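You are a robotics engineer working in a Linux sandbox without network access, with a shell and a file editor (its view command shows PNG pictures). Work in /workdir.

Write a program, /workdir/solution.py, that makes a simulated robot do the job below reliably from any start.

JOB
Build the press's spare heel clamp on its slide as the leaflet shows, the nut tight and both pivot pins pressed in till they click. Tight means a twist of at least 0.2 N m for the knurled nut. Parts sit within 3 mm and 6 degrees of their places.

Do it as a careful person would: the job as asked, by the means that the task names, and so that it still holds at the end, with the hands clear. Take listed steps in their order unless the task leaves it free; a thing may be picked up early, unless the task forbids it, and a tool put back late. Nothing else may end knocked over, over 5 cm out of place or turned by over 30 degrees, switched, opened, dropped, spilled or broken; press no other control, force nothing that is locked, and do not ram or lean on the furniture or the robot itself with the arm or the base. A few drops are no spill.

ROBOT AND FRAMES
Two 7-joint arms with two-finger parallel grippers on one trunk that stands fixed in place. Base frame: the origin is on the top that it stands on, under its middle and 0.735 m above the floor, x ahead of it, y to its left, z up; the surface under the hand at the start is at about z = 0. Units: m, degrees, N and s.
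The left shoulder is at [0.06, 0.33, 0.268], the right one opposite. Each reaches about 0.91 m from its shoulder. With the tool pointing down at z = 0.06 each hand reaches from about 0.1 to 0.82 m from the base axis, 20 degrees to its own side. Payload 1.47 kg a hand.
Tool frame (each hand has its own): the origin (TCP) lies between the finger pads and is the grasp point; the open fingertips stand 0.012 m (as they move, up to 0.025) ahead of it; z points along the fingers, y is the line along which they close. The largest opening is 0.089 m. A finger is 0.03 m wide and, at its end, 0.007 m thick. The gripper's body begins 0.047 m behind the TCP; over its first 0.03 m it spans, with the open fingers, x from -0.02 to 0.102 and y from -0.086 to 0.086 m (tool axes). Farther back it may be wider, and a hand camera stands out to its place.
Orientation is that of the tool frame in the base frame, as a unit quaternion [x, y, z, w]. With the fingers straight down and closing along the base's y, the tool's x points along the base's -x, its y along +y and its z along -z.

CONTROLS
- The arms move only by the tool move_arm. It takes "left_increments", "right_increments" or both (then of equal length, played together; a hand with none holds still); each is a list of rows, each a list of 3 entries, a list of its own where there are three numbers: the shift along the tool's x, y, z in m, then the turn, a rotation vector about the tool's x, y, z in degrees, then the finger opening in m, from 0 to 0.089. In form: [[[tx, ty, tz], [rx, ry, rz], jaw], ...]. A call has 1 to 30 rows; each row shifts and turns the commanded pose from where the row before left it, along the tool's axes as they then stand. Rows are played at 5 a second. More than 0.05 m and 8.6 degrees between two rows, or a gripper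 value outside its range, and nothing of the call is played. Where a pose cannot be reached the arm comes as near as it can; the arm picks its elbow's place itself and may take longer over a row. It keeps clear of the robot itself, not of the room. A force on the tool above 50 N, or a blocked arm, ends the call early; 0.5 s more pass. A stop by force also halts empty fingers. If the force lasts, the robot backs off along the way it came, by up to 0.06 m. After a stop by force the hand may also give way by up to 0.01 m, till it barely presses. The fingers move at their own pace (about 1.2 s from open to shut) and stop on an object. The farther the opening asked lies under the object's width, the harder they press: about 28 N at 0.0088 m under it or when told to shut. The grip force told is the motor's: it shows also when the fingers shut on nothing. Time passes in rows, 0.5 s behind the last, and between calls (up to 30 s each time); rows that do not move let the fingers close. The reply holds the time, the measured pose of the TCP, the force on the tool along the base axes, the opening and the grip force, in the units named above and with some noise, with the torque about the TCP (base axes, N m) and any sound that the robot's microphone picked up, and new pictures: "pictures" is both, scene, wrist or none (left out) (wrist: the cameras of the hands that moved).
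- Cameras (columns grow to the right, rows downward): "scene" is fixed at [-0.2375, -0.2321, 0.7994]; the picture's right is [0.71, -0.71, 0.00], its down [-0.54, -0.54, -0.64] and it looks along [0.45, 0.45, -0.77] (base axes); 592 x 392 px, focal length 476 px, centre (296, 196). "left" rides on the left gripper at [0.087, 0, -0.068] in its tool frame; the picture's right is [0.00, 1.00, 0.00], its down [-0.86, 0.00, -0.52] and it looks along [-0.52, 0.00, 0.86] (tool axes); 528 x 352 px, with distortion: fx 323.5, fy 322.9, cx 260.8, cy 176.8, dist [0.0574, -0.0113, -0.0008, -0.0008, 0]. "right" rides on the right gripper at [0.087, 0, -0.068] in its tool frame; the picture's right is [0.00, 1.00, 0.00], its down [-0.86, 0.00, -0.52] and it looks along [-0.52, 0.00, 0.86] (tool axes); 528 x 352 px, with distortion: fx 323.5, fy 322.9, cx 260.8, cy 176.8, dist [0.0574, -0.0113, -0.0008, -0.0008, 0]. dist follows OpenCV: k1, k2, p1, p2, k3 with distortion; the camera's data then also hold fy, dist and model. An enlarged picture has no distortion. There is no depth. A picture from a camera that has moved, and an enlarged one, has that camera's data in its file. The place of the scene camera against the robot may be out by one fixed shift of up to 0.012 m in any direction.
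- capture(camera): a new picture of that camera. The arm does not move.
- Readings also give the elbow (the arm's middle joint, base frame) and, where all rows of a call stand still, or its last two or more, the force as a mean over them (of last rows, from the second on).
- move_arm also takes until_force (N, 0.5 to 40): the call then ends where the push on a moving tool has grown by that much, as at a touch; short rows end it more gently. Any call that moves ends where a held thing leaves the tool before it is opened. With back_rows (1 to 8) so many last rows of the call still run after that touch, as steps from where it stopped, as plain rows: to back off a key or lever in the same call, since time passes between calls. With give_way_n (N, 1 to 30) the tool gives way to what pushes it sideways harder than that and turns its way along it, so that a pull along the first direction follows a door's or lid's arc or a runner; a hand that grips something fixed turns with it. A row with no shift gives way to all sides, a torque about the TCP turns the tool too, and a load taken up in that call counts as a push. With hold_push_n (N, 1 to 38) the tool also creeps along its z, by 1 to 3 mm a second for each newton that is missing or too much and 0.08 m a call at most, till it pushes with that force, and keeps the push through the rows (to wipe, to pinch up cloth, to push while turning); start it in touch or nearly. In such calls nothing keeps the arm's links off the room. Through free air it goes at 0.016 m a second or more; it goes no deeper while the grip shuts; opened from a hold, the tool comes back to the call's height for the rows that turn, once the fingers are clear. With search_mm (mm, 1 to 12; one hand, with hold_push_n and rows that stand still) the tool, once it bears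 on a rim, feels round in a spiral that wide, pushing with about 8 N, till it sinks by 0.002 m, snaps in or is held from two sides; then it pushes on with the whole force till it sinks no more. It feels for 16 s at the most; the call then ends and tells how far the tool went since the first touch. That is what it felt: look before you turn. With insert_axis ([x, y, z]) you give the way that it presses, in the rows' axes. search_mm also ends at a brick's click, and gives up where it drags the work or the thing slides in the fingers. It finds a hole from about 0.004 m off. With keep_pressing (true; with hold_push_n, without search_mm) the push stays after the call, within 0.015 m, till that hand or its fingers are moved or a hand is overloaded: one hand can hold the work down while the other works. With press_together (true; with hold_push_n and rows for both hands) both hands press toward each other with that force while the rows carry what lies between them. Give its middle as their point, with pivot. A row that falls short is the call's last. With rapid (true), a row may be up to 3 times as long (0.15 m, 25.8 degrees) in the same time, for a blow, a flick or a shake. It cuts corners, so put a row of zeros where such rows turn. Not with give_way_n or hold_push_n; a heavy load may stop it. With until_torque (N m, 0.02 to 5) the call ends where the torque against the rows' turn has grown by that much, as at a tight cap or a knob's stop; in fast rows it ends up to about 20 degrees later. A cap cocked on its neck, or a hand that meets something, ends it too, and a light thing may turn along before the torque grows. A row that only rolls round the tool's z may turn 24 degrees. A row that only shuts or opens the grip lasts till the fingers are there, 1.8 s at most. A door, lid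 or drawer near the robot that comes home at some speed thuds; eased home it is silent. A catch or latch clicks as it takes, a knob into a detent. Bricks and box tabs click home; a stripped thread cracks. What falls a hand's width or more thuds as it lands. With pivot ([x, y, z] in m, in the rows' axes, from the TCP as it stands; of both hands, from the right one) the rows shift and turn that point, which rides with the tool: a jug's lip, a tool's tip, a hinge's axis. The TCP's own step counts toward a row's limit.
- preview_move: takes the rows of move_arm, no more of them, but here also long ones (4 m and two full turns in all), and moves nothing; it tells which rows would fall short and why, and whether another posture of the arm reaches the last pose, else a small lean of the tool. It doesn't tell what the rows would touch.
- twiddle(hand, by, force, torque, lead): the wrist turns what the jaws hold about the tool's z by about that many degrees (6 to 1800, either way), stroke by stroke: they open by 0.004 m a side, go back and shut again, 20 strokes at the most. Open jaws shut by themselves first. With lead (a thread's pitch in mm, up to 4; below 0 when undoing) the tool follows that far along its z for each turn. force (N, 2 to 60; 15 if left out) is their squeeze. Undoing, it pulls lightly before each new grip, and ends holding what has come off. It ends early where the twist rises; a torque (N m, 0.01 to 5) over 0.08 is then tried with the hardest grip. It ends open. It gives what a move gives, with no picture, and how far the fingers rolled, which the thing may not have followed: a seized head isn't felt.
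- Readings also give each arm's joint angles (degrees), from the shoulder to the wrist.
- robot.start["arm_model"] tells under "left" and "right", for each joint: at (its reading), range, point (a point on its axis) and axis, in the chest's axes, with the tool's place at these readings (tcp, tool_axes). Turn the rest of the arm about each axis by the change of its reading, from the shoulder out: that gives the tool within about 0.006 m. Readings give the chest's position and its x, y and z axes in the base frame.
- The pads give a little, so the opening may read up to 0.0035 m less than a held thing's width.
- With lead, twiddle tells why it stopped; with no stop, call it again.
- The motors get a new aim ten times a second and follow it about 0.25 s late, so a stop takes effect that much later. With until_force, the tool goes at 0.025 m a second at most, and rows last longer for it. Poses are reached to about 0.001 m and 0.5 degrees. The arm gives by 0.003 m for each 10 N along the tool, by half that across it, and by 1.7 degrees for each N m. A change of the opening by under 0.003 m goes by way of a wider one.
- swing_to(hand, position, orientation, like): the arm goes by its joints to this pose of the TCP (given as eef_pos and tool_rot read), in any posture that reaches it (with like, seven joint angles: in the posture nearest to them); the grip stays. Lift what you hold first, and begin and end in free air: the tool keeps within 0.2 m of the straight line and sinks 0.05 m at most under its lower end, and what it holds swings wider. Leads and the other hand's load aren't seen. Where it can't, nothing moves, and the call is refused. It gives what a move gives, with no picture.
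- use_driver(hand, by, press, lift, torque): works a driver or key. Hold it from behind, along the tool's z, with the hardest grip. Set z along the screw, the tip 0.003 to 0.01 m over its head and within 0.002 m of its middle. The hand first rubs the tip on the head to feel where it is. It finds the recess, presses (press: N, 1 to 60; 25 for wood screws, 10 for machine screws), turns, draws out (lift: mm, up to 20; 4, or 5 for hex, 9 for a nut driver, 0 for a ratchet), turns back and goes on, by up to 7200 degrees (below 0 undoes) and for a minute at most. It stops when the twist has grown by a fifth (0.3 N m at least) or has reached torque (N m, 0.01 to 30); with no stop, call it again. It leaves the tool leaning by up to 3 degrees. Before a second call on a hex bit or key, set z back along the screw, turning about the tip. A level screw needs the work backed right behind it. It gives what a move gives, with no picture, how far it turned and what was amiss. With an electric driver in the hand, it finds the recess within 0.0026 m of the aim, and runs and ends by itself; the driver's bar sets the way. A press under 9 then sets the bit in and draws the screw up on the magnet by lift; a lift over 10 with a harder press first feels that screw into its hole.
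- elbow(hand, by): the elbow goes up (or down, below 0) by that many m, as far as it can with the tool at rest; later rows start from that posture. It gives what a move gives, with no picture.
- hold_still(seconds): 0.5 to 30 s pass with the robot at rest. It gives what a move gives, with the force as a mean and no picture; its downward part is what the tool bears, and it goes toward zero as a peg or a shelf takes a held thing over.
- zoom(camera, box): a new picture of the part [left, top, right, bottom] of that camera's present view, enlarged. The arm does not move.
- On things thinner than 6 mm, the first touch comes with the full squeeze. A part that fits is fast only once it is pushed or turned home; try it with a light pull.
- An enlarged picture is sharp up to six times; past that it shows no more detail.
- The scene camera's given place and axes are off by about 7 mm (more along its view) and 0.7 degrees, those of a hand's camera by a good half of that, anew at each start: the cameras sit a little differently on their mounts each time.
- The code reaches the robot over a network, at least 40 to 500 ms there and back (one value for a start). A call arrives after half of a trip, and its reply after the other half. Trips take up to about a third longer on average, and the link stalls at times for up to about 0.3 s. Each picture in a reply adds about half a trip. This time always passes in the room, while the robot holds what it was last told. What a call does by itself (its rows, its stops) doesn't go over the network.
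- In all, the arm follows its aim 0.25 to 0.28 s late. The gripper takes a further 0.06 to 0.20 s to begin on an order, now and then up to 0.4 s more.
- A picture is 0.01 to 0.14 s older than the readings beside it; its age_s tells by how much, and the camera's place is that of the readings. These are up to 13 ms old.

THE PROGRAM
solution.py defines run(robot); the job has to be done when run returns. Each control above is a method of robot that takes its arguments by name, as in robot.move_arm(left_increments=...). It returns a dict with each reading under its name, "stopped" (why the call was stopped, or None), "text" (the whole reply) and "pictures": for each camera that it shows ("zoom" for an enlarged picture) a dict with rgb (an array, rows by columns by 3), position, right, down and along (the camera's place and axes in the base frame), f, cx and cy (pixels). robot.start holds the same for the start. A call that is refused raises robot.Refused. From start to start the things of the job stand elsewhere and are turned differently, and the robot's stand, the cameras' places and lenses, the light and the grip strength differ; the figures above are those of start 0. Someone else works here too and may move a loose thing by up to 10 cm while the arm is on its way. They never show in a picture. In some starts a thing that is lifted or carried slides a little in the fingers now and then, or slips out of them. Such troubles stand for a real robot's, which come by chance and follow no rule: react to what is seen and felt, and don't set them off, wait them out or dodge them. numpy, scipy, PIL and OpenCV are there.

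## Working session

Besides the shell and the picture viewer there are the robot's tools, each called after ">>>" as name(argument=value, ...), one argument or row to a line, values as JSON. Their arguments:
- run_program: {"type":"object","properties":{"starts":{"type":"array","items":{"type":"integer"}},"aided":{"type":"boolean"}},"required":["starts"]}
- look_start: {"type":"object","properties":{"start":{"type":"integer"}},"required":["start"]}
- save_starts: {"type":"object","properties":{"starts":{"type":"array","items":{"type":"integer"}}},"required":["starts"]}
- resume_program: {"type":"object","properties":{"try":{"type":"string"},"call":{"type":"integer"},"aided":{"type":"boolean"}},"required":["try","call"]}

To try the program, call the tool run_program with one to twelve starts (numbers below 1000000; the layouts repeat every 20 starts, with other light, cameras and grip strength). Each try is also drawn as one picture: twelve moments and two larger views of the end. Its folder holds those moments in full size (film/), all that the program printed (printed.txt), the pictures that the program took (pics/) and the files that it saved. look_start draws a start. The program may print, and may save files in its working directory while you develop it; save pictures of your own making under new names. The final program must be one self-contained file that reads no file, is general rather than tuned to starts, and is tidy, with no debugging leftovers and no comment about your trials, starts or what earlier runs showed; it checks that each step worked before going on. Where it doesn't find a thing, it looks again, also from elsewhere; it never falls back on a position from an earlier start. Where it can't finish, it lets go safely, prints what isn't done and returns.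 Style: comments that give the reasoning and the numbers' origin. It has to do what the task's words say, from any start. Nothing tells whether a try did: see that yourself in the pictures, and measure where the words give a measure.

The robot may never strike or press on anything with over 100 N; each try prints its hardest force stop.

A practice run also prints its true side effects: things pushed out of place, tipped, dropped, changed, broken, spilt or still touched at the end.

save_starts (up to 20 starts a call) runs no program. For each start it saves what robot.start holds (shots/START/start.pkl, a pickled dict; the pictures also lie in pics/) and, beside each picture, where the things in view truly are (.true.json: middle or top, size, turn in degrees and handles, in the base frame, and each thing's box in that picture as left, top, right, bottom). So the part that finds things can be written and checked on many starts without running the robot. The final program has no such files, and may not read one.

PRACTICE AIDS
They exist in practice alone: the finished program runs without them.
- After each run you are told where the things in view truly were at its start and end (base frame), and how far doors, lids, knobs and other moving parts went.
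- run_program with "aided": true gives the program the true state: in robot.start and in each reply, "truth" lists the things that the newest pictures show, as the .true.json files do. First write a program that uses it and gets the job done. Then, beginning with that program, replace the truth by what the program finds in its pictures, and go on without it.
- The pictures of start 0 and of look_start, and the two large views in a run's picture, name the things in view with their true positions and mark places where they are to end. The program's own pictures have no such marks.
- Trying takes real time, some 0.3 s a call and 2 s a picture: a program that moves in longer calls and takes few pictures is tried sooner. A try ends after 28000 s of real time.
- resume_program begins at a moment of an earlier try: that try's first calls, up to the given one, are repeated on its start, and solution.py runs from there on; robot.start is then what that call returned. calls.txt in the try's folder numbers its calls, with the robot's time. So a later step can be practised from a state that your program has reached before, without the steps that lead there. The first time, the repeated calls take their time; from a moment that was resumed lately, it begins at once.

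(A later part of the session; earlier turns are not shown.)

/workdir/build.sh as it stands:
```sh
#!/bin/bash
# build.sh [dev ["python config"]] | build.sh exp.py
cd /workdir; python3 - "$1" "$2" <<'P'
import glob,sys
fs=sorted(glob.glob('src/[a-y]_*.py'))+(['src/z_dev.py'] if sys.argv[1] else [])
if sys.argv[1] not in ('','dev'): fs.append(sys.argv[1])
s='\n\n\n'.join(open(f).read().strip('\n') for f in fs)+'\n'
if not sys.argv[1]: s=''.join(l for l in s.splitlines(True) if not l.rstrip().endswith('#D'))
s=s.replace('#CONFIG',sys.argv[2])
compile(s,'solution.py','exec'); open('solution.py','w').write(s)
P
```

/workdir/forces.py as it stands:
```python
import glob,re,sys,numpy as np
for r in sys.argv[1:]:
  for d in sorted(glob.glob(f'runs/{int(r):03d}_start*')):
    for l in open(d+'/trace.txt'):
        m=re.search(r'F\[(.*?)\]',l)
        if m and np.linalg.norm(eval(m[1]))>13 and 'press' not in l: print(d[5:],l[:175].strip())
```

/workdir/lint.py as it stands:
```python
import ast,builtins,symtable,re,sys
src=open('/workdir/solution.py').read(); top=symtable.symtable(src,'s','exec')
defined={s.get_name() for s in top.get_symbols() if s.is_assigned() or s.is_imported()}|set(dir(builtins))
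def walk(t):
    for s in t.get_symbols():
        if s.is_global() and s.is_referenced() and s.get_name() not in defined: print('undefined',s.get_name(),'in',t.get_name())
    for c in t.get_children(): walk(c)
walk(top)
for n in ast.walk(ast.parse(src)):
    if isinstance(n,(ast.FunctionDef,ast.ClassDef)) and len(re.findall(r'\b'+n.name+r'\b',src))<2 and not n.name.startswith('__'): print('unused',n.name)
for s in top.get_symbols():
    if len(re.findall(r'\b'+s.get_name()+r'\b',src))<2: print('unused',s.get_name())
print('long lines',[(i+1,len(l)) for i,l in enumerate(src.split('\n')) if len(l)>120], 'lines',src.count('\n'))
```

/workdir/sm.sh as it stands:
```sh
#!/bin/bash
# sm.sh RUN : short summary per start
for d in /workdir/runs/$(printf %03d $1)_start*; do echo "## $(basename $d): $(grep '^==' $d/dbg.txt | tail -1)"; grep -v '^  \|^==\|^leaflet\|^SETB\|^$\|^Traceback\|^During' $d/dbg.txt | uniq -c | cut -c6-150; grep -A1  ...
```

>>> run_program(
  starts=[142,144,146,147,148,149,151,152,154,155,156,157],
)

```text
start 142: the program ran to its end; ended at 758 s after 369 calls; force stops 0; side effects: none; picture: runs/045_start142/film.png
truly, at the start (base frame, m): height ring middle [0.234, -0.01, 0.006], turned -161.0 degrees; last pin middle [0.138, -0.091, 0.038], turned 161.0 degrees; heel band middle [0.215, 0.52, 0.018], turned -102.0 degrees; clamp arm middle [0.261, 0.326, 0.014], turned -91.0 degrees; clamp arm middle [0.314, 0.397, 0.014], turned -85.0 degrees; tie bar middle [0.385, -0.007, 0.005], turned -93.0 degrees; knurled nut middle [0.325, -0.041, 0.009], turned 144.0 degrees; pivot pin middle [0.155, -0.042, 0.024], turned 161.0 degrees; pivot pin middle [0.12, -0.14, 0.024], turned 161.0 degrees; heel clamp leaflet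 middle [0.545, 0.192, 0.133], turned -88.0 degrees; cedar heel block middle [0.292, -0.206, 0.025], turned 4.0 degrees; pin block middle [0.138, -0.091, 0.014], turned -109.0 degrees
truly, at the end (base frame, m): height ring middle [0.22, 0.135, 0.024], turned -155.0 degrees; last pin middle [0.22, 0.135, 0.04], turned 138.0 degrees; heel band middle [0.243, 0.135, 0.036], turned -90.0 degrees; clamp arm middle [0.259, 0.197, 0.032], turned -90.0 degrees; clamp arm middle [0.259, 0.072, 0.032], turned -90.0 degrees; tie bar middle [0.328, 0.134, 0.035], turned -90.0 degrees; knurled nut middle [0.291, 0.135, 0.037], turned -179.0 degrees; pivot pin middle [0.24, 0.203, 0.026], turned 157.0 degrees; pivot pin middle [0.24, 0.067, 0.026], turned -180.0 degrees; heel clamp leaflet middle [0.545, 0.192, 0.133], turned -88.0 degrees; shoe tree leaflet middle [0.519, -0.42, 0.133], turned -90.0 degrees; cedar toe block middle [0.298, -0.499, 0.026], turned -168.0 degrees; cedar side wing middle [0.194, -0.522, 0.024], turned -43.0 degrees; brass tube middle [0.214, -0.34, 0.018], turned 180.0 degrees; tube rest middle [0.195, -0.34, 0.009], turned -90.0 degrees; brass tube middle [0.174, -0.34, 0.018], turned 180.0 degrees

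start 144: the program ran to its end; ended at 792 s after 394 calls; force stops 0; side effects: none; picture: runs/045_start144/film.png
truly, at the start (base frame, m): height ring middle [0.374, -0.276, 0.006], turned -153.0 degrees; last pin middle [0.28, -0.356, 0.038], turned -135.0 degrees; heel band middle [0.157, 0.157, 0.018], turned -21.0 degrees; clamp arm middle [0.242, 0.018, 0.014], turned -53.0 degrees; clamp arm middle [0.104, -0.104, 0.014], turned -42.0 degrees; tie bar middle [0.501, -0.137, 0.005], turned -22.0 degrees; knurled nut middle [0.456, -0.343, 0.009], turned -121.0 degrees; pivot pin middle [0.243, -0.32, 0.024], turned -135.0 degrees; pivot pin middle [0.317, -0.393, 0.024], turned -135.0 degrees; heel clamp leaflet middle [0.582, 0.012, 0.133], turned -49.0 degrees; brass tube middle [0.576, -0.541, 0.018], turned -135.0 degrees; brass tube middle [0.604, -0.513, 0.018], turned -135.0 degrees; cedar heel block middle [0.564, -0.363, 0.025], turned 49.0 degrees; tube rest middle [0.591, -0.527, 0.009], turned -45.0 degrees; pin block middle [0.28, -0.356, 0.014], turned -45.0 degrees; cedar side wing middle [0.718, -0.656, 0.024], turned 2.0 degrees
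truly, at the end (base frame, m): height ring middle [0.272, -0.174, 0.024], turned -132.0 degrees; last pin middle [0.272, -0.173, 0.04], turned -124.0 degrees; heel band middle [0.288, -0.157, 0.036], turned -45.0 degrees; clamp arm middle [0.255, -0.101, 0.032], turned -45.0 degrees; clamp arm middle [0.344, -0.19, 0.032], turned -45.0 degrees; tie bar middle [0.349, -0.096, 0.035], turned -45.0 degrees; knurled nut middle [0.322, -0.123, 0.037], turned -88.0 degrees; pivot pin middle [0.238, -0.111, 0.026], turned -82.0 degrees; pivot pin middle [0.335, -0.207, 0.026], turned -124.0 degrees; heel clamp leaflet middle [0.582, 0.012, 0.133], turned -49.0 degrees

start 146: the program ran to its end; ended at 608 s after 321 calls; force stops 0; side effects: none; picture: runs/045_start146/film.png
truly, at the start (base frame, m): height ring middle [0.243, -0.513, 0.006], turned 176.0 degrees; last pin middle [0.09, -0.537, 0.038], turned 161.0 degrees; heel band middle [0.159, 0.009, 0.018], turned -114.0 degrees; clamp arm middle [0.152, -0.194, 0.014], turned -85.0 degrees; clamp arm middle [0.177, -0.1, 0.014], turned -89.0 degrees; tie bar middle [0.344, -0.572, 0.005], turned -73.0 degrees; knurled nut middle [0.186, -0.555, 0.009], turned -170.0 degrees; pivot pin middle [0.107, -0.488, 0.024], turned 161.0 degrees; pivot pin middle [0.073, -0.586, 0.024], turned 161.0 degrees; brass tube middle [0.174, -0.84, 0.018], turned 180.0 degrees; brass tube middle [0.214, -0.84, 0.018], turned 180.0 degrees; tube rest middle [0.195, -0.84, 0.009], turned -90.0 degrees; pin block middle [0.09, -0.537, 0.014], turned -109.0 degrees; heel clamp leaflet middle [0.539, -0.356, 0.133], turned -98.0 degrees; cedar heel block middle [0.292, -0.706, 0.025], turned 4.0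 degrees; cedar side wing middle [0.194, -1.021, 0.024], turned -43.0 degrees
truly, at the end (base frame, m): height ring middle [0.22, -0.364, 0.024], turned -145.0 degrees; last pin middle [0.22, -0.365, 0.04], turned -124.0 degrees; heel band middle [0.242, -0.365, 0.036], turned -90.0 degrees; clamp arm middle [0.259, -0.302, 0.032], turned -90.0 degrees; clamp arm middle [0.259, -0.427, 0.032], turned -90.0 degrees; tie bar middle [0.329, -0.365, 0.035], turned -90.0 degrees; knurled nut middle [0.291, -0.365, 0.037], turned -125.0 degrees; pivot pin middle [0.24, -0.297, 0.026], turned -59.0 degrees; brass tube middle [0.174, -0.84, 0.018], turned 180.0 degrees; pin block middle [0.092, -0.536, 0.014], turned -109.0 degrees; tube rest middle [0.195, -0.84, 0.009], turned -90.0 degrees; brass tube middle [0.214, -0.84, 0.018], turned 180.0 degrees; cedar heel block middle [0.292, -0.706, 0.025], turned 4.0 degrees

start 147: the program ran to its end; ended at 828 s after 366 calls; force stops 0; side effects: none; picture: runs/045_start147/film.png
truly, at the start (base frame, m): height ring middle [0.495, 0.437, 0.006], turned -67.0 degrees; last pin middle [0.59, 0.325, 0.038], turned -79.0 degrees; heel band middle [0.19, -0.029, 0.018], turned 56.0 degrees; clamp arm middle [0.263, 0.174, 0.014], turned 53.0 degrees; clamp arm middle [0.178, 0.131, 0.014], turned 34.0 degrees; tie bar middle [0.371, 0.494, 0.005], turned 21.0 degrees; knurled nut middle [0.422, 0.43, 0.009], turned -33.0 degrees; pivot pin middle [0.539, 0.315, 0.024], turned -79.0 degrees; pivot pin middle [0.641, 0.335, 0.024], turned -79.0 degrees; heel clamp leaflet middle [0.215, 0.59, 0.133], turned 47.0 degrees; cedar heel block middle [0.575, 0.564, 0.025], turned 139.0 degrees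; pin block middle [0.59, 0.325, 0.014], turned 11.0 degrees
truly, at the end (base frame, m): height ring middle [0.385, 0.272, 0.024], turned -60.0 degrees; last pin middle [0.386, 0.272, 0.04], turned -73.0 degrees; heel band middle [0.369, 0.288, 0.036], turned 45.0 degrees; clamp arm middle [0.314, 0.255, 0.032], turned 45.0 degrees; clamp arm middle [0.403, 0.344, 0.032], turned 45.0 degrees; tie bar middle [0.311, 0.349, 0.035], turned 45.0 degrees; knurled nut middle [0.335, 0.323, 0.037], turned -112.0 degrees; pivot pin middle [0.323, 0.238, 0.026], turned -57.0 degrees; pivot pin middle [0.419, 0.335, 0.026], turned -36.0 degrees; heel clamp leaflet middle [0.215, 0.59, 0.133], turned 47.0 degrees; shoe care box middle [0.282, -0.517, 0.015], turned 135.0 degrees; blue polish tin middle [0.579, -0.616, 0.015], turned 132.0 degrees; shoe tree leaflet middle [0.566, 0.876, 0.133], turned 45.0 degrees; black polish tin middle [0.512, -0.697, 0.015], turned 122.0 degrees

start 148: the program ran to its end; ended at 731 s after 308 calls; force stops 0; side effects: none; picture: runs/045_start148/film.png
truly, at the start (base frame, m): height ring middle [0.279, -0.502, 0.006], turned 178.0 degrees; last pin middle [0.134, -0.566, 0.038], turned -160.0 degrees; heel band middle [0.17, -0.015, 0.018], turned -97.0 degrees; clamp arm middle [0.291, -0.218, 0.014], turned -104.0 degrees; clamp arm middle [0.173, -0.112, 0.014], turned -81.0 degrees; tie bar middle [0.368, -0.537, 0.005], turned -105.0 degrees; knurled nut middle [0.294, -0.603, 0.009], turned -159.0 degrees; pivot pin middle [0.117, -0.517, 0.024], turned -160.0 degrees; pivot pin middle [0.151, -0.615, 0.024], turned -160.0 degrees; brass tube middle [0.174, -0.84, 0.018], turned 180.0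 degrees; brass tube middle [0.214, -0.84, 0.018], turned 180.0 degrees; pin block middle [0.134, -0.566, 0.014], turned -70.0 degrees; tube rest middle [0.195, -0.84, 0.009], turned -90.0 degrees; cedar heel block middle [0.292, -0.706, 0.025], turned 4.0 degrees; heel clamp leaflet middle [0.529, -0.313, 0.133], turned -87.0 degrees; cedar side wing middle [0.194, -1.022, 0.024], turned -43.0 degrees
truly, at the end (base frame, m): height ring middle [0.219, -0.366, 0.024], turned -136.0 degrees; last pin middle [0.22, -0.365, 0.04], turned -93.0 degrees; heel band middle [0.243, -0.365, 0.036], turned -90.0 degrees; clamp arm middle [0.258, -0.302, 0.032], turned -90.0 degrees; clamp arm middle [0.258, -0.427, 0.032], turned -90.0 degrees; tie bar middle [0.327, -0.366, 0.035], turned -90.0 degrees; knurled nut middle [0.291, -0.365, 0.037], turned -126.0 degrees; pivot pin middle [0.24, -0.297, 0.026], turned -27.0 degrees; pivot pin middle [0.24, -0.433, 0.026], turned -155.0 degrees; brass tube middle [0.174, -0.84, 0.018], turned 180.0 degrees; pin block middle [0.134, -0.565, 0.014], turned -70.0 degrees; tube rest middle [0.195, -0.84, 0.009], turned -90.0 degrees; brass tube middle [0.214, -0.84, 0.018], turned 180.0 degrees; cedar heel block middle [0.292, -0.706, 0.025], turned 4.0 degrees

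start 149: the program ran to its end; ended at 798 s after 366 calls; force stops 0; side effects: none; picture: runs/045_start149/film.png
truly, at the start (base frame, m): height ring middle [0.275, -0.062, 0.006], turned 180.0 degrees; last pin middle [0.108, -0.104, 0.038], turned -156.0 degrees; heel band middle [0.297, 0.437, 0.018], turned -96.0 degrees; clamp arm middle [0.124, 0.223, 0.014], turned -75.0 degrees; clamp arm middle [0.315, 0.331, 0.014], turned -77.0 degrees; tie bar middle [0.38, -0.065, 0.005], turned -99.0 degrees; knurled nut middle [0.277, -0.125, 0.009], turned 162.0 degrees; pivot pin middle [0.087, -0.057, 0.024], turned -156.0 degrees; pivot pin middle [0.129, -0.152, 0.024], turned -156.0 degrees; heel clamp leaflet middle [0.56, -0.006, 0.133], turned -79.0 degrees; cedar heel block middle [0.292, -0.256, 0.025], turned 4.0 degrees
truly, at the end (base frame, m): height ring middle [0.22, 0.085, 0.024], turned -178.0 degrees; last pin middle [0.22, 0.085, 0.04], turned -163.0 degrees; heel band middle [0.243, 0.085, 0.036], turned -90.0 degrees; clamp arm middle [0.258, 0.148, 0.032], turned -89.0 degrees; clamp arm middle [0.259, 0.023, 0.032], turned -90.0 degrees; tie bar middle [0.327, 0.085, 0.035], turned -90.0 degrees; knurled nut middle [0.291, 0.085, 0.037], turned -175.0 degrees; pivot pin middle [0.24, 0.153, 0.026], turned 167.0 degrees; pivot pin middle [0.24, 0.017, 0.026], turned -132.0 degrees; shoe tree leaflet middle [0.519, -0.47, 0.133], turned -90.0 degrees; cedar toe block middle [0.298, -0.549, 0.026], turned -168.0 degrees; cedar side wing middle [0.194, -0.572, 0.024], turned -43.0 degrees; brass tube middle [0.214, -0.39, 0.018], turned 180.0 degrees; tube rest middle [0.195, -0.39, 0.009], turned -90.0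 degrees; brass tube middle [0.174, -0.39, 0.018], turned 180.0 degrees; cedar heel block middle [0.292, -0.256, 0.025], turned 4.0 degrees

start 151: the program ran to its end; ended at 771 s after 345 calls; force stops 0; side effects: none; picture: runs/045_start151/film.png
truly, at the start (base frame, m): height ring middle [0.212, -0.537, 0.006], turned 163.0 degrees; last pin middle [0.126, -0.495, 0.038], turned -158.0 degrees; heel band middle [0.14, -0.038, 0.018], turned -84.0 degrees; clamp arm middle [0.155, -0.218, 0.014], turned -79.0 degrees; clamp arm middle [0.308, -0.144, 0.014], turned -88.0 degrees; tie bar middle [0.361, -0.574, 0.005], turned -114.0 degrees; knurled nut middle [0.268, -0.572, 0.009], turned 162.0 degrees; pivot pin middle [0.106, -0.447, 0.024], turned -158.0 degrees; pivot pin middle [0.145, -0.543, 0.024], turned -158.0 degrees; brass tube middle [0.174, -0.84, 0.018], turned 180.0 degrees; brass tube middle [0.214, -0.84, 0.018], turned 180.0 degrees; tube rest middle [0.195, -0.84, 0.009], turned -90.0 degrees; cedar heel block middle [0.292, -0.706, 0.025], turned 4.0 degrees; pin block middle [0.126, -0.495, 0.014], turned -68.0 degrees; heel clamp leaflet middle [0.552, -0.257, 0.133], turned -76.0 degrees; cedar side wing middle [0.194, -1.021, 0.024], turned -43.0 degrees
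truly, at the end (base frame, m): height ring middle [0.22, -0.365, 0.024], turned 165.0 degrees; last pin middle [0.22, -0.365, 0.04], turned -110.0 degrees; heel band middle [0.243, -0.365, 0.036], turned -90.0 degrees; clamp arm middle [0.259, -0.302, 0.032], turned -90.0 degrees; clamp arm middle [0.259, -0.428, 0.032], turned -90.0 degrees; tie bar middle [0.328, -0.365, 0.035], turned -90.0 degrees; knurled nut middle [0.291, -0.365, 0.037], turned -180.0 degrees; pivot pin middle [0.24, -0.297, 0.026], turned -32.0 degrees; pivot pin middle [0.24, -0.433, 0.026], turned -153.0 degrees; brass tube middle [0.174, -0.84, 0.018], turned 180.0 degrees; tube rest middle [0.195, -0.84, 0.009], turned -90.0 degrees; brass tube middle [0.214, -0.84, 0.018], turned 180.0 degrees; pin block middle [0.125, -0.495, 0.014], turned -68.0 degrees; cedar heel block middle [0.292, -0.706, 0.025], turned 4.0 degrees

start 152: the program ran to its end; ended at 824 s after 369 calls; force stops 0; side effects: none; picture: runs/045_start152/film.png
truly, at the start (base frame, m): height ring middle [0.26, -0.015, 0.006], turned 165.0 degrees; last pin middle [0.108, -0.001, 0.038], turned -159.0 degrees; heel band middle [0.337, 0.481, 0.018], turned -95.0 degrees; clamp arm middle [0.253, 0.316, 0.014], turned -102.0 degrees; clamp arm middle [0.233, 0.391, 0.014], turned -92.0 degrees; tie bar middle [0.334, -0.072, 0.005], turned -78.0 degrees; knurled nut middle [0.236, -0.083, 0.009], turned 159.0 degrees; pivot pin middle [0.127, -0.049, 0.024], turned -159.0 degrees; heel clamp leaflet middle [0.521, 0.193, 0.133], turned -98.0 degrees; cedar heel block middle [0.292, -0.206, 0.025], turned 4.0 degrees; pin block middle [0.108, -0.001, 0.014], turned -69.0 degrees
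truly, at the end (base frame, m): height ring middle [0.221, 0.135, 0.024], turned 167.0 degrees; last pin middle [0.22, 0.135, 0.04], turned -176.0 degrees; heel band middle [0.244, 0.135, 0.036], turned -90.0 degrees; clamp arm middle [0.258, 0.198, 0.032], turned -89.0 degrees; clamp arm middle [0.259, 0.073, 0.032], turned -89.0 degrees; tie bar middle [0.329, 0.136, 0.035], turned -90.0 degrees; knurled nut middle [0.291, 0.135, 0.037], turned -154.0 degrees; pivot pin middle [0.24, 0.067, 0.026], turned -98.0 degrees; pivot pin middle [0.24, 0.203, 0.026], turned -173.0 degrees; heel clamp leaflet middle [0.521, 0.193, 0.133], turned -98.0 degrees; shoe tree leaflet middle [0.519, -0.42, 0.133], turned -90.0 degrees; cedar toe block middle [0.298, -0.499, 0.026], turned -168.0 degrees; cedar side wing middle [0.194, -0.522, 0.024], turned -43.0 degrees; brass tube middle [0.214, -0.34, 0.018], turned 180.0 degrees; tube rest middle [0.195, -0.34, 0.009], turned -90.0 degrees; brass tube middle [0.174, -0.34, 0.018], turned 180.0 degrees

start 154: the program ran to its end; ended at 634 s after 328 calls; force stops 0; side effects: none; picture: runs/045_start154/film.png
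truly, at the start (base frame, m): height ring middle [0.221, -0.422, 0.006], turned -178.0 degrees; last pin middle [0.14, -0.467, 0.038], turned 160.0 degrees; heel band middle [0.235, 0.078, 0.018], turned -85.0 degrees; clamp arm middle [0.158, -0.112, 0.014], turned -87.0 degrees; clamp arm middle [0.346, -0.072, 0.014], turned -87.0 degrees; tie bar middle [0.328, -0.474, 0.005], turned -97.0 degrees; knurled nut middle [0.247, -0.501, 0.009], turned 162.0 degrees; pivot pin middle [0.157, -0.418, 0.024], turned 160.0 degrees; pivot pin middle [0.122, -0.516, 0.024], turned 160.0 degrees; heel clamp leaflet middle [0.491, -0.353, 0.133], turned -99.0 degrees; brass tube middle [0.174, -0.74, 0.018], turned 180.0 degrees; brass tube middle [0.214, -0.74, 0.018], turned 180.0 degrees; tube rest middle [0.195, -0.74, 0.009], turned -90.0 degrees; cedar side wing middle [0.194, -0.922, 0.024], turned -43.0 degrees; cedar heel block middle [0.292, -0.606, 0.025], turned 4.0 degrees; cedar toe block middle [0.298, -0.899, 0.026], turned -168.0 degrees
truly, at the end (base frame, m): height ring middle [0.22, -0.264, 0.024], turned -136.0 degrees; last pin middle [0.22, -0.265, 0.04], turned -148.0 degrees; heel band middle [0.243, -0.265, 0.036], turned -90.0 degrees; clamp arm middle [0.259, -0.202, 0.032], turned -90.0 degrees; clamp arm middle [0.259, -0.328, 0.032], turned -90.0 degrees; tie bar middle [0.329, -0.265, 0.035], turned -90.0 degrees; knurled nut middle [0.291, -0.265, 0.037], turned -172.0 degrees; pivot pin middle [0.24, -0.197, 0.026], turned -116.0 degrees; pivot pin middle [0.24, -0.333, 0.026], turned 128.0 degrees; brass tube middle [0.174, -0.74, 0.018], turned 180.0 degrees; tube rest middle [0.195, -0.74, 0.009], turned -90.0 degrees; brass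 tube middle [0.214, -0.74, 0.018], turned 180.0 degrees

start 155: the program ran to its end; ended at 678 s after 318 calls; force stops 0; side effects: none; picture: runs/045_start155/film.png
truly, at the start (base frame, m): height ring middle [0.421, -0.337, 0.006], turned -157.0 degrees; last pin middle [0.389, -0.443, 0.038], turned -118.0 degrees; heel band middle [0.161, 0.037, 0.018], turned -43.0 degrees; clamp arm middle [0.245, -0.054, 0.014], turned -54.0 degrees; clamp arm middle [0.082, -0.163, 0.014], turned -31.0 degrees; tie bar middle [0.485, -0.302, 0.005], turned -39.0 degrees; knurled nut middle [0.522, -0.268, 0.009], turned -137.0 degrees; pivot pin middle [0.344, -0.419, 0.024], turned -118.0 degrees; pivot pin middle [0.435, -0.468, 0.024], turned -118.0 degrees; heel clamp leaflet middle [0.517, 0.022, 0.133], turned -31.0 degrees; pin block middle [0.389, -0.443, 0.014], turned -28.0 degrees; cedar heel block middle [0.564, -0.434, 0.025], turned 49.0 degrees; brass tube middle [0.576, -0.612, 0.018], turned -135.0 degrees; brass tube middle [0.604, -0.584, 0.018], turned -135.0 degrees; tube rest middle [0.591, -0.597, 0.009], turned -45.0 degrees
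truly, at the end (base frame, m): height ring middle [0.272, -0.245, 0.024], turned -152.0 degrees; last pin middle [0.272, -0.244, 0.04], turned -120.0 degrees; heel band middle [0.288, -0.228, 0.036], turned -45.0 degrees; clamp arm middle [0.255, -0.172, 0.032], turned -45.0 degrees; clamp arm middle [0.344, -0.261, 0.032], turned -45.0 degrees; tie bar middle [0.349, -0.166, 0.035], turned -45.0 degrees; knurled nut middle [0.322, -0.194, 0.037], turned -153.0 degrees; pivot pin middle [0.238, -0.182, 0.026], turned -7.0 degrees; pivot pin middle [0.335, -0.278, 0.026], turned -114.0 degrees; heel clamp leaflet middle [0.517, 0.022, 0.133], turned -31.0 degrees

start 156: the program ran to its end; ended at 755 s after 339 calls; force stops 0; side effects: none; picture: runs/045_start156/film.png
truly, at the start (base frame, m): height ring middle [0.272, -0.038, 0.006], turned 155.0 degrees; last pin middle [0.174, -0.082, 0.038], turned 171.0 degrees; heel band middle [0.179, 0.491, 0.018], turned -94.0 degrees; clamp arm middle [0.264, 0.29, 0.014], turned -96.0 degrees; clamp arm middle [0.226, 0.39, 0.014], turned -100.0 degrees; tie bar middle [0.389, -0.064, 0.005], turned -105.0 degrees; knurled nut middle [0.244, -0.117, 0.009], turned 151.0 degrees; pivot pin middle [0.182, -0.031, 0.024], turned 171.0 degrees; pivot pin middle [0.166, -0.133, 0.024], turned 171.0 degrees; heel clamp leaflet middle [0.571, 0.099, 0.133], turned -98.0 degrees; pin block middle [0.174, -0.082, 0.014], turned -99.0 degrees; cedar heel block middle [0.292, -0.206, 0.025], turned 4.0 degrees
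truly, at the end (base frame, m): height ring middle [0.22, 0.134, 0.024], turned 157.0 degrees; last pin middle [0.22, 0.135, 0.04], turned 171.0 degrees; heel band middle [0.242, 0.135, 0.036], turned -90.0 degrees; clamp arm middle [0.259, 0.197, 0.032], turned -91.0 degrees; clamp arm middle [0.258, 0.072, 0.032], turned -90.0 degrees; tie bar middle [0.329, 0.133, 0.035], turned -90.0 degrees; knurled nut middle [0.291, 0.135, 0.037], turned 180.0 degrees; pivot pin middle [0.24, 0.203, 0.026], turned -159.0 degrees; pivot pin middle [0.24, 0.067, 0.026], turned -171.0 degrees; shoe tree leaflet middle [0.519, -0.42, 0.133], turned -90.0 degrees; heel clamp leaflet middle [0.571, 0.099, 0.133], turned -98.0 degrees; cedar toe block middle [0.298, -0.499, 0.026], turned -168.0 degrees; cedar side wing middle [0.194, -0.522, 0.024], turned -43.0 degrees; brass tube middle [0.214, -0.34, 0.018], turned 180.0 degrees; tube rest middle [0.195, -0.34, 0.009], turned -90.0 degrees; brass tube middle [0.174, -0.34, 0.018], turned 180.0 degrees

start 157: the program ran to its end; ended at 823 s after 336 calls; force stops 0; side effects: none; picture: runs/045_start157/film.png
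truly, at the start (base frame, m): height ring middle [0.267, -0.515, 0.006], turned 179.0 degrees; last pin middle [0.156, -0.596, 0.038], turned 151.0 degrees; heel band middle [0.15, -0.015, 0.018], turned -87.0 degrees; clamp arm middle [0.157, -0.216, 0.014], turned -96.0 degrees; clamp arm middle [0.142, -0.13, 0.014], turned -101.0 degrees; tie bar middle [0.319, -0.561, 0.005], turned -92.0 degrees; knurled nut middle [0.259, -0.582, 0.009], turned -160.0 degrees; pivot pin middle [0.181, -0.551, 0.024], turned 151.0 degrees; pivot pin middle [0.13, -0.642, 0.024], turned 151.0 degrees; brass tube middle [0.174, -0.84, 0.018], turned 180.0 degrees; pin block middle [0.156, -0.596, 0.014], turned -119.0 degrees; brass tube middle [0.214, -0.84, 0.018], turned 180.0 degrees; tube rest middle [0.195, -0.84, 0.009], turned -90.0 degrees; cedar heel block middle [0.292, -0.706, 0.025], turned 4.0 degrees; heel clamp leaflet middle [0.477, -0.469, 0.133], turned -99.0 degrees; cedar side wing middle [0.194, -1.021, 0.024], turned -43.0 degrees
truly, at the end (base frame, m): height ring middle [0.22, -0.365, 0.024], turned -134.0 degrees; last pin middle [0.22, -0.365, 0.04], turned -164.0 degrees; heel band middle [0.242, -0.365, 0.036], turned -90.0 degrees; clamp arm middle [0.258, -0.302, 0.032], turned -89.0 degrees; clamp arm middle [0.259, -0.427, 0.032], turned -89.0 degrees; tie bar middle [0.328, -0.364, 0.035], turned -90.0 degrees; knurled nut middle [0.291, -0.365, 0.037], turned -133.0 degrees; pivot pin middle [0.24, -0.297, 0.026], turned -94.0 degrees; pivot pin middle [0.24, -0.433, 0.026], turned 152.0 degrees; brass tube middle [0.174, -0.84, 0.018], turned 180.0 degrees; pin block middle [0.157, -0.595, 0.014], turned -119.0 degrees; tube rest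 middle [0.195, -0.84, 0.009], turned -90.0 degrees; brass tube middle [0.214, -0.84, 0.018], turned 180.0 degrees; cedar heel block middle [0.292, -0.706, 0.025], turned 4.0 degrees
```

```bash
cd /workdir && ./sm.sh 45 2>&1 | tail -40; python3 forces.py 45 2>&1 | tail -20
```

```text
## 045_start142: == end 745.9
 1 tie bar: the fingers did not shut on it
 1 The heel clamp is built.
## 045_start144: == end 775.2
 1 knurled nut: it slipped out of the fingers
 1 green arm: it is not where it was
 1 tie bar: it slipped out of the fingers
 1 The heel clamp is built.
## 045_start146: == end 596.6
 1 green arm: the fingers did not shut on it
 1 The heel clamp is built.
## 045_start147: == end 808.1
 1 height ring: the fingers did not shut on it
 1 The heel clamp is built.
## 045_start148: == end 713.8
 1 The heel clamp is built.
## 045_start149: == end 783.1
 1 red arm: it lay awkwardly and had to be moved first
 1 The heel clamp is built.
## 045_start151: == end 754.1
 1 knurled nut: it slipped out of the fingers
 1 knurled nut: the fingers did not shut on it
 1 The heel clamp is built.
## 045_start152: == end 809.0
 1 The heel clamp is built.
## 045_start154: == end 620.7
 1 tie bar: it lay awkwardly and had to be moved first
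 1 The heel clamp is built.
## 045_start155: == end 664.2
 1 The heel clamp is built.
## 045_start156: == end 741.6
 1 The heel clamp is built.
## 045_start157: == end 803.0
 1 tie bar: it lay awkwardly and had to be moved first
 1 The heel clamp is built.
```

```bash
cd /workdir && diff -rq src src_045; ./build.sh && python3 lint.py; wc -l solution.py; sed -n 1,200p solution.py
```

```text
long lines [] lines 1929
1929 solution.py
"""Builds the spare heel clamp on its slide, in the leaflet's order.

Ring, last pin, band, nut (tightened), both arms, both pivot pins (pressed till they click), tie bar.

Every part has a small solid model whose edges are fitted to the hand cameras' pictures: just before it is taken,
since it may have been moved; in the jaws, since it may slide; and on its seat, to check the step. The same models
keep the arms off the things on the bench. A step that goes wrong raises Setback; the part is then looked for and
the step is tried again.

Units: mm, degrees and N (the robot's metres are converted in View, Linkage and Hand). Poses are 4 x 4 matrices,
in the base frame unless said otherwise.
"""

import contextlib
import dataclasses
import functools
import itertools
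from types import SimpleNamespace

import cv2
import numpy as np
from scipy.linalg import expm, logm
from scipy.spatial import ConvexHull
from scipy.spatial.transform import Rotation


# ---------------------------------------------------------------- poses

def pose(at=(0, 0, 0), turn=(0, 0, 0)):
    """4 x 4 pose from a position and a rotation vector."""
    T = np.eye(4)
    T[:3, :3] = cv2.Rodrigues(np.radians(np.asarray(turn, float)))[0]
    T[:3, 3] = at
    return T


def flat(x=0.0, y=0.0, z=0.0, yaw=0.0):
    return pose((x, y, z), (0, 0, yaw))


def downward(x=0.0, y=0.0, z=0.0, yaw=0.0):
    """Tool pose with the fingers straight down and the camera's side toward yaw."""
    return flat(x, y, z, yaw) @ np.diag([1.0, -1.0, -1.0, 1.0])


def inv(T):
    return np.linalg.inv(T)


def carry(T, points):
    return np.asarray(points, float) @ T[:3, :3].T + T[:3, 3]


def turn_of(T):
    return Rotation.from_matrix(T[:3, :3]).as_rotvec(degrees=True)


def yaw_of(T):
    return np.degrees(np.arctan2(T[1, 0] - T[0, 1], T[0, 0] + T[1, 1]))


def tilt_of(T):
    return np.degrees(np.arccos(np.clip(T[2, 2], -1, 1)))


def resting(T, like):
    """T's place and heading, with the height and the tilt of the pose `like`."""
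    return flat(*T[:2, 3], 0, yaw_of(T @ inv(like))) @ flat(*-like[:2, 3]) @ like


def gliding(start, goal, count):
    """Poses from start (left out) to goal; where the two share a point, they turn about it."""
    twist = logm(goal @ inv(start)).real
    return [expm(twist * k / count) @ start for k in range(1, count + 1)]


def wrap(angle):
    return (angle + 180) % 360 - 180


def norm(v):
    return np.linalg.norm(v, axis=-1)


def unit(v):
    return v / np.maximum(norm(v), 1e-9)[..., None]


def arc(x, y, r, start, end, count):
    a = np.radians(np.linspace(start, end, count))
    return np.c_[x + r * np.cos(a), y + r * np.sin(a)]


def rounded(x0, x1, y0, y1, r):
    """Outline of a rectangle with round corners."""
    return np.vstack([arc(x1 - r, y1 - r, r, 0, 90, 7), arc(x0 + r, y1 - r, r, 90, 180, 7),
                      arc(x0 + r, y0 + r, r, 180, 270, 7), arc(x1 - r, y0 + r, r, 270, 360, 7)])


# ---------------------------------------------------------------- shapes

class Solid:
    """A part as a union of upright prisms and turned bodies, less its bores.

    It gives the edges that a camera should see and tells what it hides."""

    def __init__(self, spacing):
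        self.spacing = spacing  # between the points sampled along an edge
        self.cells = min(5, 20 / spacing)  # raster cells per mm in a prism's inside test
        self.prisms, self.bodies, self.bores = [], [], []
        self.points, self.tangents, self.faint = np.zeros((0, 3)), np.zeros((0, 3)), []

    def _add_edge(self, outline, z, spacing):
        loop = np.vstack([outline, outline[:1]])
        steps = np.diff(loop, axis=0)
        run = np.r_[0, np.cumsum(norm(steps))]
        count = max(8, int(run[-1] / spacing))
        at = (np.arange(count) + 0.5) * run[-1] / count
        k = np.searchsorted(run, at) - 1
        along = unit(steps[k])
        xy = loop[k] + along * (at - run[k])[:, None]
        self.points = np.vstack([self.points, np.c_[xy, np.full(count, z)]])
        self.tangents = np.vstack([self.tangents, np.c_[along, np.zeros(count)]])

    def _add_circle(self, x, y, r, z):
        self._add_edge(arc(x, y, r, 0, 358, 180), z, min(self.spacing, r / 3))

    def prism(self, outline, z0, z1):
        outline = np.asarray(outline, float)
        corner = outline.min(0) - 3 / self.cells
        cells = (outline - corner) * self.cells
        raster = np.zeros(np.ceil(cells.max(0)[::-1] + 3).astype(int), np.uint8)
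        cv2.fillPoly(raster, [np.round(cells).astype(np.int32)], 1)
        self.prisms.append((outline, z0, z1, corner, cv2.erode(raster, None) > 0))
        self._add_edge(outline, z1, self.spacing)
        self._add_edge(outline, z0, 2.5 * self.spacing)  # a foot blurs into its shadow: fewer samples
        return self

    def body(self, x, y, profile, faint=()):
        """Turned body from (radius, z) pairs, z rising; the corners listed as `faint` show only in its outline."""
        self.bodies.append((np.array([x, y], float), np.array(profile, float)))
        for k, (r, z) in enumerate(profile):
            first = len(self.points)
            self._add_circle(x, y, r, z)
            if k in faint:
                self.faint += range(first, len(self.points))
        return self

    def bore(self, x, y, r, z0, z1):
        self.bores.append((np.array([x, y], float), r, z0, z1))
        self._add_circle(x, y, r, z1)
        return self

    def printed(self, start, end):
        """A line printed on the surface."""
        start, end = np.asarray(start, float), np.asarray(end, float)
        points = np.linspace(start, end, int(norm(end - start) / self.spacing))
        self.points = np.vstack([self.points, points])
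        self.tangents = np.vstack([self.tangents, np.tile(unit(end - start), (len(points), 1))])

    def bounds(self):
        corners = [np.r_[xy, z] for outline, z0, z1, _, _ in self.prisms for xy in outline for z in (z0, z1)]
        corners += [np.r_[centre + side * r, z]
                    for centre, profile in self.bodies for r, z in profile for side in (-1, 1)]
        return np.min(corners, axis=0), np.max(corners, axis=0)

    def contains(self, points):
        xy, z = points[..., :2], points[..., 2]
        inside = np.zeros(z.shape, bool)
        for _, z0, z1, corner, raster in self.prisms:
            level = (z > z0) & (z < z1)
            cell = np.clip(np.round((xy[level] - corner) * self.cells).astype(int), 0, np.array(raster.shape[::-1]) - 1)
            inside[level] |= raster[cell[:, 1], cell[:, 0]]
        for centre, profile in self.bodies:
            level = (z > profile[0, 1]) & (z < profile[-1, 1])
            inside[level] |= norm(xy[level] - centre) < np.interp(z[level], profile[:, 1], profile[:, 0]) - 0.15
        for centre, r, z0, z1 in self.bores:
            inside[inside] = (norm(xy[inside] - centre) > r + 0.15) | (z[inside] < z0) | (z[inside] > z1)
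        return inside

    def hides(self, points, eye):
        """Which of the points this solid hides from the eye (all in its own frame)."""
        steps = np.r_[0.5, 1, 1.7, np.arange(2.5, 20, 1.5), np.arange(20, 80, 3.0)]
        return self.contains(points[:, None] + unit(eye - points)[:, None] * steps[:, None]).any(1)

    def edges(self, eye):
        """Points and tangents of the edges in sight of the eye, with the turned bodies' flanks."""
        points, tangents = [self.points], [self.tangents]
        for centre, profile in self.bodies:
            to_eye = eye[:2] - centre
            for (r0, z0), (r1, z1) in zip(profile[:-1], profile[1:]):
                if r0 != r1 or z1 - z0 < 3 or norm(to_eye) < 2 * r0:
                    continue
                z = np.arange(z0 + 1, z1 - 0.5, min(self.spacing, 1.5))
                for side in (-1, 1):
                    a = np.arctan2(to_eye[1], to_eye[0]) + side * np.arccos(r0 / norm(to_eye))
                    xy = centre + r0 * np.array([np.cos(a), np.sin(a)])
                    points.append(np.c_[np.tile(xy, (len(z), 1)), z])
                    tangents.append(np.tile([0.0, 0.0, 1.0], (len(z), 1)))
```

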